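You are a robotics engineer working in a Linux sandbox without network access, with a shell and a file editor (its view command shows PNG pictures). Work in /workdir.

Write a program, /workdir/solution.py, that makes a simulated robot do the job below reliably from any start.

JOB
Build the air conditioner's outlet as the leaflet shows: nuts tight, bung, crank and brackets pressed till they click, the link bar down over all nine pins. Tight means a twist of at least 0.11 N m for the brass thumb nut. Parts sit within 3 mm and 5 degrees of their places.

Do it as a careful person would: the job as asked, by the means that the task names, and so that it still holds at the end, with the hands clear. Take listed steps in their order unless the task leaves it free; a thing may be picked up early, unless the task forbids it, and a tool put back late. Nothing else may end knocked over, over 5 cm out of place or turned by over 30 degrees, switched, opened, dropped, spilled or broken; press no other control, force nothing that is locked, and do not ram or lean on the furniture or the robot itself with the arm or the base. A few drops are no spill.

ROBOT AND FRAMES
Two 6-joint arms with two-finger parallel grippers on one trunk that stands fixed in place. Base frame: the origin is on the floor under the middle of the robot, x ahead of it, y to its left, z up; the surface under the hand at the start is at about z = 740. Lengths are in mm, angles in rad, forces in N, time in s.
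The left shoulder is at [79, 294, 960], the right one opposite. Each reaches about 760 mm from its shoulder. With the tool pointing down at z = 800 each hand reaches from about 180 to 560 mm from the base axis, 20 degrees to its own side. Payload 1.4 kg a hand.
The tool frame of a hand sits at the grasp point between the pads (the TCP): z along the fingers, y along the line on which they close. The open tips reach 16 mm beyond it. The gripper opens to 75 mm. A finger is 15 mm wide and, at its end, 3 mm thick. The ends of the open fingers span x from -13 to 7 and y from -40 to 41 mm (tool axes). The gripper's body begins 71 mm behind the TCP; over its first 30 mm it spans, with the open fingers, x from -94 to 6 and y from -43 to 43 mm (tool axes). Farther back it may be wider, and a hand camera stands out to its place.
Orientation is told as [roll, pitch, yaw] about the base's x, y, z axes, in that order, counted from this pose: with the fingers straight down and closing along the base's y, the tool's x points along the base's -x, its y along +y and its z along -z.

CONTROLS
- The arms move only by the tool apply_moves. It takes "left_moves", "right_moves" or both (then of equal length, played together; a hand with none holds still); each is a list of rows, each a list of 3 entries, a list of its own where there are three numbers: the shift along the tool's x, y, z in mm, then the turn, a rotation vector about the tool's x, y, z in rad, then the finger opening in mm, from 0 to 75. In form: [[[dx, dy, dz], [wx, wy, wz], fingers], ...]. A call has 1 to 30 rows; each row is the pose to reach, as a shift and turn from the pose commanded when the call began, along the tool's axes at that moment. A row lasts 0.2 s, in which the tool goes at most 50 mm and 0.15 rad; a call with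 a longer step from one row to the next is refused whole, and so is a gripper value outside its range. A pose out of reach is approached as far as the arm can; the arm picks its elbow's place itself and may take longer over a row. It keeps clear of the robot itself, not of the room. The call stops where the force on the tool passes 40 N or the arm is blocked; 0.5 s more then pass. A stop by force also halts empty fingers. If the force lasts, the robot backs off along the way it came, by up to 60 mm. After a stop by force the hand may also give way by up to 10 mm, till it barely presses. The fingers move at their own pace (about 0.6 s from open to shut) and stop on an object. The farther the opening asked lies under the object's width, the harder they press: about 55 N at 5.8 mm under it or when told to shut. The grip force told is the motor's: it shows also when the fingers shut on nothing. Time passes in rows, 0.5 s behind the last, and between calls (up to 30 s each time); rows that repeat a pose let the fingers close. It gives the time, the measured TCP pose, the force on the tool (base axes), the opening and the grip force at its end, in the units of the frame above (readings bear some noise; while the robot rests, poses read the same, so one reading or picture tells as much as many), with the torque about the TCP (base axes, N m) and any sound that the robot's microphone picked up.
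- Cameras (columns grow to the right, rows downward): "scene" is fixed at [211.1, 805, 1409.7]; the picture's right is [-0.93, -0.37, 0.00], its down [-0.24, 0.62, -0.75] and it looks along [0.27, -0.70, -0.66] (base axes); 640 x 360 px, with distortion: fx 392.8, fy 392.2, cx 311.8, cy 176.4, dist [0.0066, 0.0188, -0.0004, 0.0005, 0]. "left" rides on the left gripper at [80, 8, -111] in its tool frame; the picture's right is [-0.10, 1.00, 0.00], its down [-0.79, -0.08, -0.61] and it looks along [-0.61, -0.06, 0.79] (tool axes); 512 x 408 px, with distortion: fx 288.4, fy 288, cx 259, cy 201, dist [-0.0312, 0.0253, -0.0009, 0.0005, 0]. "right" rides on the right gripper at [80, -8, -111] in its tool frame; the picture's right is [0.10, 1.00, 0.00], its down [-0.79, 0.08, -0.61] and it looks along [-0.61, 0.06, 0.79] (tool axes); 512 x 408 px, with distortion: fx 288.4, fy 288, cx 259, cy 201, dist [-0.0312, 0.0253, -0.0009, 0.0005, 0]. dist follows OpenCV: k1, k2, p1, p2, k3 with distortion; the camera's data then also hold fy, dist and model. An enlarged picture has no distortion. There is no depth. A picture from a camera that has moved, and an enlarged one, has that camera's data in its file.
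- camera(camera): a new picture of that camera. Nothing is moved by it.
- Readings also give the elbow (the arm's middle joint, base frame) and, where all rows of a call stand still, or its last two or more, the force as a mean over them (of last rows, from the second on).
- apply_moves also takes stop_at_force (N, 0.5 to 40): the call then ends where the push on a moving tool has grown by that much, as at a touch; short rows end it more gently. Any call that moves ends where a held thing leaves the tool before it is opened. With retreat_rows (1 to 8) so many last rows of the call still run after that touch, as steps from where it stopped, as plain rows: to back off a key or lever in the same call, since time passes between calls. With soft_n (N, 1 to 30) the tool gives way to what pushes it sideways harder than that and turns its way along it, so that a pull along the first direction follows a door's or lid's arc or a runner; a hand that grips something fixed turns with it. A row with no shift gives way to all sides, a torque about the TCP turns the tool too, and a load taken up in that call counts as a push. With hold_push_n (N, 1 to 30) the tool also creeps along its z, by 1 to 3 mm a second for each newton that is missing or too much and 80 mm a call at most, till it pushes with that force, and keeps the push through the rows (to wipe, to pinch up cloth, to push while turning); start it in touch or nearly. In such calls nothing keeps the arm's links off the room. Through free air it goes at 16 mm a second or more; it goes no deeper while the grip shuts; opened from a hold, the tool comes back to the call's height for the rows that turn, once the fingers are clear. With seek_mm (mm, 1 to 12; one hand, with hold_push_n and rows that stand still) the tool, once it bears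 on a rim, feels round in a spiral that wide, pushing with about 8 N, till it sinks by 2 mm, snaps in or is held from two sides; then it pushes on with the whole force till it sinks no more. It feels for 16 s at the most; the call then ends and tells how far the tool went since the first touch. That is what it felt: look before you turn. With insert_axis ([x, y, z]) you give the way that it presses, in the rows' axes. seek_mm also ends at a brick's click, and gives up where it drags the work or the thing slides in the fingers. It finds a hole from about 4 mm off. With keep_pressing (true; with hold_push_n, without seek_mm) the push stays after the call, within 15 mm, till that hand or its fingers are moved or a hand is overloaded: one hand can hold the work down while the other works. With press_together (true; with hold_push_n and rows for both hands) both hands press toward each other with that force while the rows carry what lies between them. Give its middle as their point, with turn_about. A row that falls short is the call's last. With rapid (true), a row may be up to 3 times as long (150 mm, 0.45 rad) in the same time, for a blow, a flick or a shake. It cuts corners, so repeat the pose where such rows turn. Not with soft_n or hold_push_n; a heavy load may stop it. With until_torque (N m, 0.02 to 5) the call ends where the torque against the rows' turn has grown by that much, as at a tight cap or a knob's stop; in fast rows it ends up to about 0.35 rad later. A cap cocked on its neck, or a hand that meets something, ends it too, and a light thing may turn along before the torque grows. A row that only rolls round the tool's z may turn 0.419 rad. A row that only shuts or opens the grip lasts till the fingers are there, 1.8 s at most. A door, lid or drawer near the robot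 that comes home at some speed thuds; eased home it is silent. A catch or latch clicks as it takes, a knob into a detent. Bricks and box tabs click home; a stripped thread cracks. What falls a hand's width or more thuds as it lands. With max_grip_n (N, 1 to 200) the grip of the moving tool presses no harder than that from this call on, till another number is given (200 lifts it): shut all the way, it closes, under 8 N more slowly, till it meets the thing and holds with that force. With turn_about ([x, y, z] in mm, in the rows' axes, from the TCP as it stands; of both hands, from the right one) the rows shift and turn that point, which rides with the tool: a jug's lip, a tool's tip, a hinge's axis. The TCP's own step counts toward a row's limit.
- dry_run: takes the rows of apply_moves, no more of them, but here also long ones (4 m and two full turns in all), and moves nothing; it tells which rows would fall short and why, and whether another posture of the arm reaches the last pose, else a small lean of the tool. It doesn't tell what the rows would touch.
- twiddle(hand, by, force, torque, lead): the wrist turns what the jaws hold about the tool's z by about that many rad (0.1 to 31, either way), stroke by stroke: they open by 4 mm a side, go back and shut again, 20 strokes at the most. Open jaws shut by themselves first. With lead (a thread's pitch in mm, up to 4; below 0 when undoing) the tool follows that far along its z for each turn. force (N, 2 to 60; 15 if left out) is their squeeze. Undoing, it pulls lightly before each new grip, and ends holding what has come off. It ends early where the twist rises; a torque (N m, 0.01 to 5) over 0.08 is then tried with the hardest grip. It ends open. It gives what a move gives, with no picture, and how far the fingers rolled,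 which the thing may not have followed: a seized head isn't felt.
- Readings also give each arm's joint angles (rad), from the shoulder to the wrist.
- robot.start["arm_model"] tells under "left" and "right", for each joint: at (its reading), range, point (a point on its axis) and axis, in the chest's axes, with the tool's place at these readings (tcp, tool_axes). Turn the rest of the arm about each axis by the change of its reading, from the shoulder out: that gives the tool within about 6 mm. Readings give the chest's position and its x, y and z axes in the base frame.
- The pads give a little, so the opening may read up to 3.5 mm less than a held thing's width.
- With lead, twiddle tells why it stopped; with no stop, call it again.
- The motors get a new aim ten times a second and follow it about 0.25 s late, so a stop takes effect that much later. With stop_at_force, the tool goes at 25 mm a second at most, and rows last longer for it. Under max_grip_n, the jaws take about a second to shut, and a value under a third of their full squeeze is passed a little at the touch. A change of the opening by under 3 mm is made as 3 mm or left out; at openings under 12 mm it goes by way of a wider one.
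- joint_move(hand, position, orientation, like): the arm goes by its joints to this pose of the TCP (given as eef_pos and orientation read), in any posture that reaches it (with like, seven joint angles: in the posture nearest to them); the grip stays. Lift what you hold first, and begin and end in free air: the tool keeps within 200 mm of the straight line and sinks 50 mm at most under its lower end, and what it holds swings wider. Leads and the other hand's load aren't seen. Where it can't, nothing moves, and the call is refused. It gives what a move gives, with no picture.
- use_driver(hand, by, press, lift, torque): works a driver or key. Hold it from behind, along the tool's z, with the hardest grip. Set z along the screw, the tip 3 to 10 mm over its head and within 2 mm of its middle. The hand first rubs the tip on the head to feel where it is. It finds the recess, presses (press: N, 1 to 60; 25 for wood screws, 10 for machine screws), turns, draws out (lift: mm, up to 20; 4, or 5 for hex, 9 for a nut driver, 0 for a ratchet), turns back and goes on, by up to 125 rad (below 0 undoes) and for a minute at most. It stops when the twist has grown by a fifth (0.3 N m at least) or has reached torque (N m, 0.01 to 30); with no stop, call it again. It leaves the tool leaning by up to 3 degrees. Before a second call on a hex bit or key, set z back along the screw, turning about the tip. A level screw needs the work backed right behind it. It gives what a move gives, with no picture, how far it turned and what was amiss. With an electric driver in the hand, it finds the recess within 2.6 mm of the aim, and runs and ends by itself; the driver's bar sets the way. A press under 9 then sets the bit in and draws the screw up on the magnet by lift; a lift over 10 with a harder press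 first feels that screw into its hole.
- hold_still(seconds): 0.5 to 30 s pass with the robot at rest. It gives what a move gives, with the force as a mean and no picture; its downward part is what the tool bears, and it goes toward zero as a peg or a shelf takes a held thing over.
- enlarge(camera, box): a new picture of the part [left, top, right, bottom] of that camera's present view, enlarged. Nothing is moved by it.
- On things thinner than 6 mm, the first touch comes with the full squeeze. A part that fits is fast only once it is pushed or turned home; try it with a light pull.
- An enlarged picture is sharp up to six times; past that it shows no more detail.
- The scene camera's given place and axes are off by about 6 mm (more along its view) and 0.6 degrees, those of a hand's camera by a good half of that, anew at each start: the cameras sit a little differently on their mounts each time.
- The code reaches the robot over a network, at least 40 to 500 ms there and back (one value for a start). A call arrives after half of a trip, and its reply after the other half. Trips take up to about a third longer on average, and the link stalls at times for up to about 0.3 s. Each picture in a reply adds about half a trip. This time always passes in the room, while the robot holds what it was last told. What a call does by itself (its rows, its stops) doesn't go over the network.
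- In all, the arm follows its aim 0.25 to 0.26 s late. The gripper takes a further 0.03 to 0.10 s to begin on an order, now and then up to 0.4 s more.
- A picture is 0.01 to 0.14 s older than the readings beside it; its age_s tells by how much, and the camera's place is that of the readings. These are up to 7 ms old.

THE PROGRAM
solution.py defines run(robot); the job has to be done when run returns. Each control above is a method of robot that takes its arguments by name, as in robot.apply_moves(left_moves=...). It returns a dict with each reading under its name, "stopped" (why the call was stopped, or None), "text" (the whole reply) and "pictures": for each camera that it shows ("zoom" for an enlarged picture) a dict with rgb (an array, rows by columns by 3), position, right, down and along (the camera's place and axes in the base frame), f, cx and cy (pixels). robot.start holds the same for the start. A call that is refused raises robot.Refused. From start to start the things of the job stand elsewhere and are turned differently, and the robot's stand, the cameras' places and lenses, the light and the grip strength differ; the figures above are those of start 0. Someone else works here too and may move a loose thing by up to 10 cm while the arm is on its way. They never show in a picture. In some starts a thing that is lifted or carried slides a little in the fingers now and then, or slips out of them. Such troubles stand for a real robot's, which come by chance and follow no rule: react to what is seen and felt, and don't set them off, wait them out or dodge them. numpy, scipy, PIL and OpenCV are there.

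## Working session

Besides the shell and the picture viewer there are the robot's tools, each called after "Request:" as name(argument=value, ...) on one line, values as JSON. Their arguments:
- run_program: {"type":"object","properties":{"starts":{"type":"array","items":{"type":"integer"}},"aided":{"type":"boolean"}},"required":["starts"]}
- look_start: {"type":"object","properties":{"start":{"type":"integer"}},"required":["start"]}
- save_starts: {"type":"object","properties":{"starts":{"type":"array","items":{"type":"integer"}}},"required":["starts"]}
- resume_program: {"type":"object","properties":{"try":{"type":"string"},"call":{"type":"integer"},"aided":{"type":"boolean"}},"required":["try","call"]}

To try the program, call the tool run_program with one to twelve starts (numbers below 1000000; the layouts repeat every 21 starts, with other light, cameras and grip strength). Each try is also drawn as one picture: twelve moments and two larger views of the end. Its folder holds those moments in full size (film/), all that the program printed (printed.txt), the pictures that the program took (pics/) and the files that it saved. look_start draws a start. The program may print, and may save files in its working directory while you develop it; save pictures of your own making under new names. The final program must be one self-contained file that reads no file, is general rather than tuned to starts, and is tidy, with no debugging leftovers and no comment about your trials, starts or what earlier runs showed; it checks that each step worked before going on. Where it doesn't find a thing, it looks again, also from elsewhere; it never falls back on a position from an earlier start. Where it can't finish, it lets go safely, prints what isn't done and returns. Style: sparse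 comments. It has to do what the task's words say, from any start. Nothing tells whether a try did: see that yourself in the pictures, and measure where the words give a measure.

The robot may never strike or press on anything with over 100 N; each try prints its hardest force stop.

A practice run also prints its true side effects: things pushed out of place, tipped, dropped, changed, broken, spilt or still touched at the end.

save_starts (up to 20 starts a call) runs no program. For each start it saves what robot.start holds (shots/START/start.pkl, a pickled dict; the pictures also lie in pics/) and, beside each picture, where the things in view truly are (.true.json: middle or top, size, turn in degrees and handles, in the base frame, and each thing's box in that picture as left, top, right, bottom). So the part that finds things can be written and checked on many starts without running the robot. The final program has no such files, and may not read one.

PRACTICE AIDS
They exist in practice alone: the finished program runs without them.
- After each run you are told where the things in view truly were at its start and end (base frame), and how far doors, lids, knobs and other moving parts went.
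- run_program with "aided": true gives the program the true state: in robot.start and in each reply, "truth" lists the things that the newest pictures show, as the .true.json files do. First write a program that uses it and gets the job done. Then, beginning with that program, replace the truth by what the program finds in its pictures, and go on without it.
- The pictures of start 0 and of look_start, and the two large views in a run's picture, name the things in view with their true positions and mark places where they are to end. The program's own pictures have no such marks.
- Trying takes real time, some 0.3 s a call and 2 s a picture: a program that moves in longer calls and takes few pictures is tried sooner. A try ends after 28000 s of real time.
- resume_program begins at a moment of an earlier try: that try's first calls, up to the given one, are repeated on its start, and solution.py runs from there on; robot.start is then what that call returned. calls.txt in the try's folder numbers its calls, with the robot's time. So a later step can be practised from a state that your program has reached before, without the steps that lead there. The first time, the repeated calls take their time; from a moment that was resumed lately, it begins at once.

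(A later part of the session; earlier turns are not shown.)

```bash
cd /workdir && wc -l src/*.py && cat mk.sh build.sh && cat src/job.py
```

```text
   168 src/arm.py
   227 src/belief.py
   100 src/dbg.py
    59 src/e1.py
    33 src/e2.py
   664 src/job.py
   177 src/kin.py
   192 src/parts.py
   578 src/plan.py
   443 src/scene.py
   340 src/see.py
    29 src/x0.py
    24 src/x1.py
    18 src/x10.py
    53 src/x11.py
    17 src/x2.py
    37 src/x3.py
    17 src/x4.py
    24 src/x5.py
    15 src/x6.py
    24 src/x7.py
    22 src/x8.py
    41 src/x9.py
    46 src/xl.py
    73 src/xs.py
  3421 total
#!/bin/bash
# ./mk.sh "{start:[steps]}"  -> debug build
python - "$1" <<'P'
import pickle,sys
only=eval(sys.argv[1] or '{}')
tab=[(pickle.load(open(f'/workdir/shots/{s%21}/start.pkl','rb')),v) for s,v in only.items()]
tab=[(st['left_eef_pos']+st['right_eef_pos'],v) for st,v in tab]
src=''.join(open(f'/workdir/src/{f}.py').read() for f in ('kin see parts belief arm scene plan job dbg '+__import__('os').environ.get('X','')).split())
if tab: src+=f"\ndef ONLY(st):\n    d,v=min(((np.abs(np.array(p)-(list(st['left_eef_pos'])+list(st['right_eef_pos']))).max(),v) for p,v in {tab}),key=lambda x:x[0])\n    return v if d<12 else None\n"
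open('/workdir/solution.py','w').write(src)
P
python -m pyflakes solution.py 2>/dev/null; python -c "import ast;ast.parse(open('/workdir/solution.py').read())"
#!/bin/bash
cd /workdir/src; cat $(for f in "$@"; do echo $f.py; done) > ../solution.py


# ---------------------------------------------------------------- the job

PARKED = ((220, 500, 990), 30)
FINGER_VIEWS = (((420, 100, 900), -10, 10), ((400, 200, 900), -30, 10), ((440, 40, 900), -20, 20))
SURVEY = (((400, 150, 980), -10, 10), ((480, 40, 1000), -50, 20, 20), ((450, 250, 1000), -60, 10, 10),
          ((400, 170, 990), -80, -10, 10), ((310, 240, 990), -40), ((215, 200, 980), -90),
          ((420, 440, 1010), -80, -20, 10), ((460, 390, 990), 110, -10, -10), ((370, 320, 980), 120, 0, -10),
          ((215, 330, 980), 90))
SNAP_TRAVEL = {BUNG: 4.5, CRANK: 3.0, BRACKET: 3.0}
# Where a hole is sought, along and across the camera's line of sight, which the pictures tell least about.
NUDGES = ((0, 0), (0, 0), (-2.2, 0), (1.8, 0), (-4.4, 0), (0, 1.3), (0, -1.3), (3.8, 0), (-1, 0))
# Sideways shift and rise, counted from the rim, of a part that feels for its hole.
SPIRAL = ([((0.5 + i / 18) * circle(1, 6)[i % 6], 0.5 - i / 8) for i in range(24)] +
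          [(np.zeros(2), z) for z in (-3, -3.7, -4.4, -5, -5.1, -5)])
# A nut is drawn up to this twist, in turns of so many degrees, once it is no higher than this over its seat.
TIGHT, WRENCHES, SNUG_AT = 0.18, (11, 16, 24), 1.8
AXES = np.vstack([np.eye(3), -np.eye(3)])


class Trouble(Exception):
    """Something didn't go as it was meant to."""


def mirrored(hand, p, yaw, pitch=0, roll=0):
    s = SIDE[hand]
    return aimed((p[0], p[1] * s, p[2]), yaw * s, pitch, roll * s)


def surroundings(kind, T, margin):
    box = np.stack(np.meshgrid(*zip(kind.low - margin, kind.high + margin)), -1).reshape(-1, 3)
    return apply(T, box)


def misfit(kind, T, goal):
    """How far the part's foot lies beside its goal and over it, each at worst."""
    foot = level(oblong(kind.low[0], kind.high[0], kind.low[1], kind.high[1]) * (1 if kind in (BAR, LOUVRE) else 0.5), 0)
    d = apply(T, foot) - apply(goal, foot)
    return np.hypot(d[:, 0], d[:, 1]).max(), d[:, 2].max()


def in_place(kind, T, seat):
    d = inv(seat) @ T
    yaw = wrap(heading(d) / DEG, kind.turn) if kind.turn else 0
    beside, over = misfit(kind, d, rot_z(heading(d) - yaw * DEG))
    if kind is LOUVRE:
        # Once it is down between the brackets' prongs, it can be off only lengthwise.
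        return abs(d[0, 3]) < 2.7 and beside < 8 and over < 7
    return beside < 2.7 and over < 2.5 + LEFT_AT[NUT] * (kind is NUT) and abs(yaw) < 4 and tilt(d) < 4.5 * DEG


class Job:
    def __init__(self, robot):
        self.belief = Belief(robot.start)
        self.scene = Scene(self.belief)
        self.planner, self.refused = Planner(self.scene), robot.Refused
        self.arms = {hand: Arm(robot, hand, self.belief) for hand in SIDE}
        self.lost, self.searches = collections.defaultdict(list), -1
        self.busy = sorted(SIDE, key=lambda hand: abs(self.arms[hand].read[1, 3]))

    # ------------------------------------------------------------ getting about

    def use(self, hand):
        """That arm, with the other one out of its way."""
        for other in [h for h in self.busy if h != hand]:
            self.travel(self.arms[other], mirrored(other, *PARKED), 75)
            self.busy.remove(other)
        self.busy = [hand] * (hand is not None)
        return self.arms.get(hand)

    def travel(self, arm, T, opening=None):
        for _ in range(3):
            way = self.planner.way(arm, T, opening or 0)
            if arm.swing(way[:-1]) and arm.swing(way[-1:], 4, opening):
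                return arm.trim()
            if arm.held:
                self.check_load(arm)
        raise Trouble('the arm was stopped on its way')

    def go(self, arm, T, step, stir=0, **how):
        if not arm.line(T, step, stir, **how):
            if arm.held:
                self.check_load(arm)
            raise Trouble('the arm was stopped')

    def hover(self, arm, T, step=6, **how):
        self.go(arm, T, step, 6, **how)
        if arm.force[2] < 4:
            arm.trim()

    def hit(self, arm, T):
        """Brings the tool to T, and rather a little too low than too high."""
        lower = 0.0
        for _ in range(4):
            miss = (arm.pose() - T)[:3, 3]
            if np.hypot(*miss[:2]) < 0.9 and -1.5 < miss[2] < 0.4 + lower / 2:
                return
            lower = np.clip(lower + 0.6 * miss[2], 0, 1.5)
            self.go(arm, raised(T, -lower), 2, 5)

    # ------------------------------------------------------------ looking

    def calibrate(self, arm):
        for view in FINGER_VIEWS:
            self.travel(arm, mirrored(arm.hand, *view), 75)
            views = [arm.look()] + [arm.look(apply(arm.pose(), [(0, y, 4)]), 4) for y in (-38, 38)]
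            if self.belief.match_fingers(arm.hand, views):
                return
        raise Trouble('the fingers do not show in their camera')

    def survey(self, first=False):
        views = []
        for hand in sorted(SIDE, key=lambda h: h not in self.busy):
            arm = self.use(hand)
            if first:
                self.calibrate(arm)
            for view in SURVEY:
                self.travel(arm, mirrored(hand, *view), 75)
                views.append(arm.look())
        self.scene.study(views)
        if self.scene.base is None:
            raise Trouble('the base was not found')

    def approach(self, hand, p, which=0, wide=False):
        """Brings a camera, if it can be that hand's, close to p; which tells from which side."""
        options = []
        for hand in sorted(SIDE, key=lambda h: h != hand):
            if len(options) <= which:
                options += [(hand, T) for T in self.planner.vantages(hand, p, wide)]
        if not options:
            raise Trouble('no camera gets near enough')
        hand, T = options[which % len(options)]
        arm = self.use(hand)
        self.travel(arm, T, 75)
        return arm

    def spot(self, view, board, slip=None, but=None):
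        """Whether the board shows in the picture; where the louvre hides the base, the link bar stands in for it."""
        good = False
        if board.kind is BASE and any(t.held or t.seat is not None for t in self.scene.all(LOUVRE)):
            for bar in [t for t in self.scene.all(BAR) if t.seat is not None and t is not but]:
                self.belief.put(bar, board.T @ bar.seat, (0.7, 0.5, 0.5, 1, 0.2, 0.15), board.T, board)
                good = self.scene.see(view, bar, 0.7).good
                self.belief.forget(bar)
        return self.scene.see(view, board, 0.6, None if good else slip).good or good

    def sight(self, arm, board):
        """Makes sure of where the base or a block lies; says whether it shows from here, about where it was."""
        self.belief.loosen(board, (1.5, 1.5, 0, 0, 0, 0.5))
        if self.spot(arm.look(), board, (8, 8, 0, 0, 0, 3)):
            return True
        for view in SURVEY[:4]:
            self.travel(arm, mirrored(arm.hand, *view))
            view = arm.look()
            if self.scene.see(view, board, 0.8, (8, 8, 0, 0, 0, 3)).good:
                break
            if self.scene.find_large(board.kind, [view], 0.6) and self.scene.see(view, board, 0.65).good:
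                break
        return False

    def inspect(self, thing, hand):
        """Makes sure where and how a loose part lies; what isn't plain must be borne out from another side."""
        kind, guessed = thing.kind, False
        for which in range(4 if kind in SMALL else 2):
            arm = self.approach(hand, thing.middle(), which)
            view = arm.look()
            self.scene.review(view)
            if thing not in self.scene.things:
                break
            if kind in SMALL:
                view = arm.look(thing.middle() + (kind.radius + 18) * AXES, 4)
            if thing.lodged or kind not in SMALL:
                self.belief.loosen(thing, (2, 2, 0.2, 0.3, 0.3, 4) if kind in SMALL else (4, 4, 1, 0.5, 0.3, 1))
            if (thing.lodged or kind not in SMALL or guessed) and self.scene.see(view, thing, 0.62 if guessed else 0.7).good:
                return
            guessed = kind in SMALL and self.scene.examine(view, thing)
            if guessed and (thing.worth > 1.25 or which == 3):
                return
        self.scene.mistaken.append((kind, thing.middle()))
        self.scene.forget(thing)
        raise Trouble('the %s is not where it seemed to be' % kind.name)

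    def search(self, kind):
        """Looks for a missing part, first around where one was lost."""
        for p in self.lost[kind][::-1][:2] * 2:
            if self.scene.missing(kind):
                self.searches += 1
                view = self.approach(nearest_hand(p), p, self.searches % 4, True).look()
                self.scene.review(view)
                if kind in SMALL:
                    self.scene.find_small([view], True)
                else:
                    any(self.scene.find_large(kind, [view], 0.7, fallen) for fallen in (None, 6, 28, 62))
        if not self.scene.loose(kind):
            self.survey()

    def check_load(self, arm, view=None, touched=True):
        """Sees how the part sits in the fingers now; it turns far only where it has touched something."""
        thing = arm.held
        if arm.dropped or arm.width < arm.grip_width / 2:
            self.belief.reframe(thing, arm.hand, arm.q, arm.pose(), False)
            self.scene.forget(thing)
            arm.held = None
            arm.line(raised(arm.pose(), 30), 8, 2)
            raise Trouble('the %s has slipped out of the fingers' % thing.kind.name)
        view = view or arm.look(surroundings(thing.kind, arm.pose() @ thing.T, 8))
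        self.belief.loosen(thing, (0.15, 0.05, 0.15, 0.1, 0.4, 0.1), np.zeros(3))
        return self.scene.see(view, thing, 0.5, (3, 0.3, 3, 1, 8 if touched else 3, 1))

    def read_seat(self, arm, thing, guess):
        """Where the part sits on the base as this camera sees it, or None if it doesn't show there."""
        base, kind = self.scene.base, thing.kind
        view = arm.look(surroundings(kind, base.T @ guess, 16), 4)
        self.spot(view, base, but=thing)
        spread = (1.5, 1.5, 3, 1.5, 1.5, 4 if kind.turn else 0.1) if kind in SMALL else (1.5, 1.5, 3, 2, 0.8, 0.4)
        self.belief.put(thing, base.T @ guess, spread, base.T, base)
        found = self.scene.see(view, thing, 0.6, (0, 0, 0, 0, 0, 20) if kind in (VANE, CRANK) else None)
        return inv(base.T) @ thing.T if found.good else None

    def measure(self, hand, thing, guess, seat):
        """The part's pose on the base; a doubtful one is looked at again from elsewhere."""
        sits = None
        for which in range(-1, 3):
            p = apply(self.scene.base.T @ guess, thing.kind.middle)
            if which >= 0 or hand in self.busy and self.arms[hand].sees(p):
                arm = self.arms[hand] if which < 0 else self.approach(hand, p, which)
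                seen = self.read_seat(arm, thing, guess) if self.sight(arm, self.scene.base) else None
                if seen is not None and (sits is not None or in_place(thing.kind, seen, seat)):
                    return seen
                sits = sits if seen is None else seen
        return sits

    # ------------------------------------------------------------ picking and placing

    def pick(self, arm, thing, leg):
        kind, grip = thing.kind, thing.T @ leg.G
        opening = self.planner.opening(thing, grip, leg.first_clear)
        clear = apply(thing.T, kind.shape.corners)[:, 2].max() - apply(grip, CLOUD)[:, 2].min() + 5
        self.travel(arm, raised(grip, clear + 25), min(leg.width + 40, 75))
        for rise in (clear, 0):
            found = self.scene.see(arm.look(surroundings(kind, thing.T, 15), 4), thing, 0.45)
            if found.shown and not found.good:
                raise Trouble('the %s does not lie as it did' % kind.name)
            if rise:
                self.hover(arm, raised(thing.T @ leg.G, rise), 12, opening=opening)
        self.go(arm, thing.T @ leg.G, 5, 6)
        self.scene.see(arm.look(surroundings(kind, thing.T, 8)), thing)
        self.hit(arm, thing.T @ leg.G)
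        self.belief.reframe(thing, arm.hand, arm.q, arm.pose(), True)
        arm.held, arm.dropped, thing.lodged = thing, False, False
        arm.fingers(0, max_grip_n=200)
        arm.grip_width = arm.width
        centre = apply(thing.T, leg.centre)
        thing.T = shift(y=-centre[1]) @ thing.T
        self.belief.loosen(thing, (0.4, 0.2, 0.4, 1, 2, 1.5), centre)
        if not -3.6 < arm.width - leg.width < 1.5 or arm.width < 0.7:
            self.release(arm, max(leg.first_clear, arm.width))
            raise Trouble('the fingers did not close on the %s' % kind.name)
        start = arm.pose()
        self.go(arm, raised(start, 14), 3.5)
        self.go(arm, raised(start, 40), 13, 2)
        found = self.check_load(arm)
        if found.amount > 25 and found.score < 0.25:
            self.go(arm, raised(start, 14), 13)
            arm.line(start, 3.5, 2)
            self.release(arm, leg.first_clear)
            raise Trouble('the %s has turned in the fingers' % kind.name)

    def release(self, arm, clear):
        thing, T = arm.held, arm.pose()
        self.belief.reframe(thing, arm.hand, arm.q, T, False)
        self.belief.loosen(thing, (1, 1, 2, 2, 2, 2 * bool(thing.kind.turn)))
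        arm.held = None
        arm.fingers(self.planner.opening(thing, T, clear), 2)
        arm.line(raised(T, 35), 7, 2)

    def watch(self, arm, anchor, goal, touched=False):
        """One picture of the held part together with where it is to go."""
        thing = arm.held
        view = arm.look(np.vstack([surroundings(thing.kind, T, 14) for T in (arm.pose() @ thing.T, goal)]), 3.5)
< truncated lines 323-381 >
....5
            if not inside and sunk > 1.2:
                arm.line(aim(entry - dip - 2.5), 1.5, 3)
                inside = depth()[0] > max(3.5, sunk + 1.2)
            if inside:
                arm.line(aim(last), 2, 3)
                thing.fast = clicks and arm.press((arm.pose() @ thing.T)[:3, 3], 35, SNAP_TRAVEL[kind] + 1)
                if thing.fast or not clicks:
                    return
            misses, presses = misses + (not inside), presses + bool(inside)
            self.go(arm, aim(entry + 6), 3)
            self.hover(arm, arm.spun(aim(entry + 12), 0.006), 3)
            if not self.sight(arm, site.anchor):
                arrive()
        raise Trouble('the %s does not go in' % kind.name)

    def leave(self, arm, leg):
        thing, site = arm.held, leg.site
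        self.place(arm, site, leg.onto)
        self.release(arm, leg.last_clear)
        thing.lodged = site.entry > 0
        if thing.lodged:
            T = self.planner.world(site)
            self.belief.put(thing, T @ leg.onto, (0.5, 0.5, 0.4, 0.4, 0.4, 2), T, site.anchor)

    def put_down(self, arm, leg, home, spare_seats):
        """Leaves the held part in a safe place, or else on what lies under it."""
        for refuge in self.planner.refuges(arm, leg, home, spare_seats):
            with contextlib.suppress(Trouble):
                return self.leave(arm, refuge)
            if not arm.held:
                return
        relief, T = self.planner.relief(), arm.pose()
        height = min(relief.over(apply(T @ arm.held.T, arm.held.kind.shape.points), 0), relief.room(T[None], arm.width)[0])
        arm.line(raised(T, -max(height, 0)), 4, 3)
        self.release(arm, leg.first_clear)

    def carry(self, thing, leg, spare_seats):
        """One pick and place."""
        arm, home = self.use(leg.hand), self.planner.home(thing)
        try:
            self.pick(arm, thing, leg)
            arm.clicked = False
            self.leave(arm, leg)
        except Trouble:
            self.planner.shun(leg)
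            if arm.held:
                self.put_down(arm, leg, home, spare_seats)
            raise

    def drag(self, thing):
        """Hooks the shut fingertips behind the thing and draws it over the table, if there is a way to."""
        plan = self.planner.pull(thing, self.planner.shifts(thing))
        if plan is None:
            return False
        hand, T, stroke = plan
        arm, touch = self.use(hand), inv(thing.T) @ T
        arm.fingers(0)
        self.travel(arm, raised(T, 25))
        for rise in (10, 0):
            self.scene.see(arm.look(surroundings(thing.kind, thing.T, 15), 4), thing)
            self.hover(arm, raised(thing.T @ touch, rise))
        T = raised(thing.T @ touch, -5)
        if arm.line(T, 2, 4):
            arm.line(pose(stroke) @ T, 3, 4)
        arm.line(raised(arm.pose(), 30), 5, 2)
        self.lost[thing.kind].append(thing.middle() + stroke / 2)
        self.scene.forget(thing)
        return True

    def slide(self, far):
        """Takes hold of the base and slides it that much nearer, if there is a way to."""
        base, plan = self.scene.base, self.planner.haul(far)
        if plan is None:
            return False
        hand, G, width = plan
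        arm, opening = self.use(hand), self.planner.opening(base, base.T @ G, width)
        arm.fingers(opening)
        self.travel(arm, raised(base.T @ G, 45))
        for rise in (18, 0):
            if not self.sight(arm, base):
                raise Trouble('the base does not lie as it did')
            self.hover(arm, raised(base.T @ G, rise))
        self.hit(arm, base.T @ G)
        arm.fingers(0, max_grip_n=200)
        goal = T = shift(-far) @ base.T @ G
        for _ in range(3 * (abs(arm.width - width) < 4)):
            if not arm.line(T, 3, 4) or gap(goal, arm.pose())[0] < 2.5:
                break
            T = shift(*np.clip(goal - arm.pose(), -8, 8)[:2, 3]) @ T
        if abs(arm.width - width) < 4:
            self.belief.put(base, shift(*(arm.pose() - base.T @ G)[:2, 3]) @ base.T, (5, 5, 0.2, 0.05, 0.05, 3))
        arm.line(arm.pose(), 3, 3)
        arm.fingers(opening, 2)
        arm.line(raised(arm.pose(), 45), 6, 2)
        self.sight(arm, base)
        for other in self.scene.all(RACK) + self.scene.loose(BAR) + self.scene.loose(LOUVRE):
            self.scene.forget(other)
        self.survey()
        return True

    def make_room(self):
        """The base is best moved while it is still bare."""
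        for spare in (32, 0, 0, 0):
            try:
                far = self.planner.late_shortfall(spare)
                if not far or not self.slide(far + 8):
                    return
            except Trouble as trouble:
                print('again:', trouble)

    def way_out(self, thing, goal, spare_seats):
        """Where no usual grip serves: the leg of a rougher one, or None once the base or the part has been drawn nearer."""
        far = self.planner.shortfall(thing, goal)
        if far and self.slide(far + 8):
            return None
        leg = thing.kind in SMALL and self.planner.rough_leg(thing)
        if not leg and self.drag(thing):
            return None
        leg = leg or self.planner.leg(thing, goal, spare_seats, give=6.0)
        if leg is None:
            raise Trouble('no grip reaches the %s and its place' % thing.kind.name)
        return leg

    # ------------------------------------------------------------ nuts

    def tighten(self, nut, seat):
        """Runs the nut down in light strokes, then draws it tight."""
        base = self.scene.base
        plan = self.planner.stroke(nut, apply(base.T @ seat, (0, 0, NUT_GRIP)))
        if plan is None:
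            raise Trouble('there is no room to turn the nut')
        hand, pitch, pad, first, last = plan
        arm, height = self.use(hand), (nut.seat - seat)[2, 3]

        def stud():
            return (base.T @ seat)[:2, 3]

        def grip(yaw, at, lower=0.0):
            return aimed((*at, TABLE + seat[2, 3] + height + NUT_GRIP - lower), yaw, pitch) @ pose(-pad)

        def sweep(a, b, step):
            return np.linspace(a, b, math.ceil(abs(a - b) / step) + 1)[1:]

        def sight():
            nonlocal height
            if not self.sight(arm, base):
                raise Trouble('the base does not lie as it did')
            sits = self.read_seat(arm, nut, raised(seat, height))
            self.belief.forget(nut)
            if sits is not None:
                height = (sits - seat)[2, 3]
            nut.seat = raised(seat, height)

        def let_go():
            arm.fingers(NUT_OPENING, 2)
            arm.line(raised(arm.pose(), 30), 8, 2)

        def seize(around):
            """Shuts the fingers lightly on the nut; they come down anew unless they are around it already."""
            for _ in range(3):
                if not around:
                    self.travel(arm, raised(grip(first, stud()), 25), NUT_OPENING)
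                    sight()
                self.hover(arm, grip(first, stud()), 5)
                sight()
                if gap(arm.pose(), grip(first, stud()))[0] < 5:
                    self.hit(arm, grip(first, stud()))
                    if arm.fingers(0, max_grip_n=20) and 16.3 < arm.width < 20.5:
                        return
                let_go()
                around = False
            raise Trouble('the fingers did not close on the nut')

        def swung(since):
            return abs(wrap(heading(base.T) - since)) > 2.5 * DEG

        def wrench(yaws, at):
            """Turns on with the hardest grip, leaning on the nut to hold the base; says whether the twist has risen enough."""
            def leaning(yaw, push):
                q = joints(hand, arm.aim(grip(yaw, at)))
                return forward(hand, q + push * arm.leverage(q, vec(*at, TABLE + seat[2, 3])) * self.belief.flex(hand))

            before = heading(base.T)
            arm.fingers(0, max_grip_n=200)
            arm.play([leaning(yaws[0], push) for push in (3, 6, 9, 11, 12, 13, 14)])
            arm.play([leaning(yaw, 14) for yaw in yaws], until_torque=TIGHT)
            tight = 'torque grew' in arm.reply['text'] or arm.reply[hand + '_ft_torque'][2] > 1.5 * TIGHT
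            let_go()
            self.sight(arm, base)
            return tight or swung(before)

        at, drift, facing, spans = None, np.zeros(2), heading(base.T), []
        for _ in range(int(3600 / (first - last)) + 8):
            seize(at is not None)
            if at is not None:
                # A stroke that dragged the base is steered the other way next time; one that swung it met a snug nut.
                drift = np.clip(drift + 0.6 * (stud() - at), -3, 3)
                spans = spans or list(WRENCHES) * bool(swung(facing) and height < SNUG_AT)
            at, facing, now = stud(), heading(base.T), first
            if not spans:
                free = arm.play([arm.aim(grip(yaw, at - drift * (first - yaw) / (first - last), (first - yaw) / 360))
                                 for yaw in sweep(first, last, 7)], until_torque=TIGHT / 2)
                now = first - wrap(first - heading(arm.pose() @ DOWN) / DEG - 90, 360) - 90
                height -= (first - now) / 360
                spans = list(WRENCHES) * bool(not free and height < SNUG_AT)
            if spans and (now == first or now - spans[0] > last):
                nut.fast, at = wrench(sweep(now + 1.5, max(now - spans.pop(0), last), 1.5), at), None
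                if nut.fast:
                    return
            else:
                arm.fingers(NUT_OPENING)
                arm.play([arm.aim(grip(yaw, stud())) for yaw in sweep(now, first, 7.5)])
        raise Trouble('the nut does not come tight')

    # ------------------------------------------------------------ steps

    def occupant(self, task):
        return next((t for t in self.scene.all(task.kind) if t.seat is not None and gap(t.seat, task.seat)[0] < 12), None)

    def done(self, task):
        thing = self.occupant(task)
        return thing is not None and (thing.fast or task.kind not in CLICKING + (NUT,))

    def target(self, task):
        """The task's seat; the crank's follows the motor, which has some play on its studs."""
        motor = self.occupant(TASKS[1])
        if task.kind is CRANK and motor:
            self.settle(nearest_hand(motor.middle()), motor, motor.seat, motor.seat)
            return shift(*motor.seat[:2, 3], task.seat[2, 3])
        return task.seat

    def settle(self, hand, thing, guess, seat):
        """Measures a part on the base, and counts it as fitted or as loose."""
        thing.seat = guess
        sits = self.measure(hand, thing, guess, seat)
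        held_fast = thing.fast or thing.kind is MOTOR and any(nut.fast for nut in self.scene.all(NUT))
        if not held_fast and (sits is None or not in_place(thing.kind, sits, seat)):
            thing.seat, thing.lodged = None, sits is not None
            self.belief.put(thing, self.scene.base.T @ (guess if sits is None else sits), (1, 1, 1, 1, 1, 2), on=self.scene.base)
            raise Trouble('the %s does not sit in its place' % thing.kind.name)
        thing.seat = guess if sits is None else sits
        self.belief.forget(thing)

    def choose(self, kind, goal):
        """The loose part to take next, and a hand to look at it: one that lies on the base or will be hidden behind it goes first."""
        options = []
        for thing in self.scene.loose(kind):
            leg = self.planner.leg(thing, goal, detours=False)
            far = gap(thing.T, self.planner.world(goal))[0]
            in_way = any(t.kind is BASE and inside > -10 for t, inside in self.scene.beneath(thing.middle()))
            p, base = thing.middle(), self.scene.base.T
            behind = p[0] > base[0, 3] and abs(apply(inv(base), p)[0]) < BASE.high[0]
            hand = leg.hand if leg else nearest_hand(p)
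            options.append(((leg.cost if leg else 50) + far / 500 - 200 * in_way - 100 * behind, thing, hand))
        return min(options, key=lambda o: o[0])[1:]

    def fit(self, task):
        kind, thing, troubles = task.kind, None, 0
        goal = Site(self.target(task), self.scene.base, task.entry, 0)
        spare = [t.seat for t in TASKS if t.kind is kind and t is not task and not self.occupant(t)]
        self.planner.shunned.clear()
        for _ in range(24):
            try:
                if kind is NUT and self.occupant(task):
                    self.tighten(self.occupant(task), task.seat)
                if self.done(task) or troubles > 8:
                    break
                if thing not in self.scene.things:
                    self.search(kind)
                    if not self.scene.loose(kind):
                        raise Trouble('no %s is to be seen' % kind.name)
                    thing, hand = self.choose(kind, goal)
                self.inspect(thing, hand)
                leg = self.planner.leg(thing, goal, spare) or self.way_out(thing, goal, spare)
                if leg is None:
                    continue
                hand = leg.hand
                self.carry(thing, leg, spare)
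                if leg.site is goal:
                    self.settle(hand, thing, raised(goal.T @ leg.onto, LEFT_AT[NUT] * (kind is NUT)), task.seat)
            except Trouble as trouble:
                print('again:', trouble)
                troubles += 1
                if thing and thing not in self.scene.things:
                    self.lost[kind].append(vec(*thing.middle()[:2], TABLE))
                    thing = None
        if not self.done(task):
            raise Trouble('the %s could not be fitted' % kind.name)

    def recheck(self, kind):
        """Parts that only stand in their holes may have been turned or lifted since; says whether all still sit."""
        tasks = [t for t in TASKS if t.kind is kind]
        for task in tasks:
            thing = self.occupant(task)
            try:
                self.settle(self.busy[0], thing, thing.seat, task.seat)
            except Trouble as trouble:
                print('again:', trouble)
        return all(map(self.done, tasks))

    def assemble(self):
        """Takes the steps that are open; says whether the earlier ones have held."""
        for task in [t for t in TASKS if not self.done(t)]:
            if task.kind is BAR and not self.recheck(VANE):
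                return False
            self.fit(task)
        return self.recheck(BAR)

    def run(self):
        try:
            self.use(None)
            self.survey(True)
            self.make_room()
            any(self.assemble() for _ in range(6))
        except (Trouble, self.refused) as trouble:
            print('stopped:', trouble)
        for task in TASKS:
            if not self.done(task):
                print('not done:', task.kind.name)
        self.use(None)


def run(robot):
    Job(robot).run()
```

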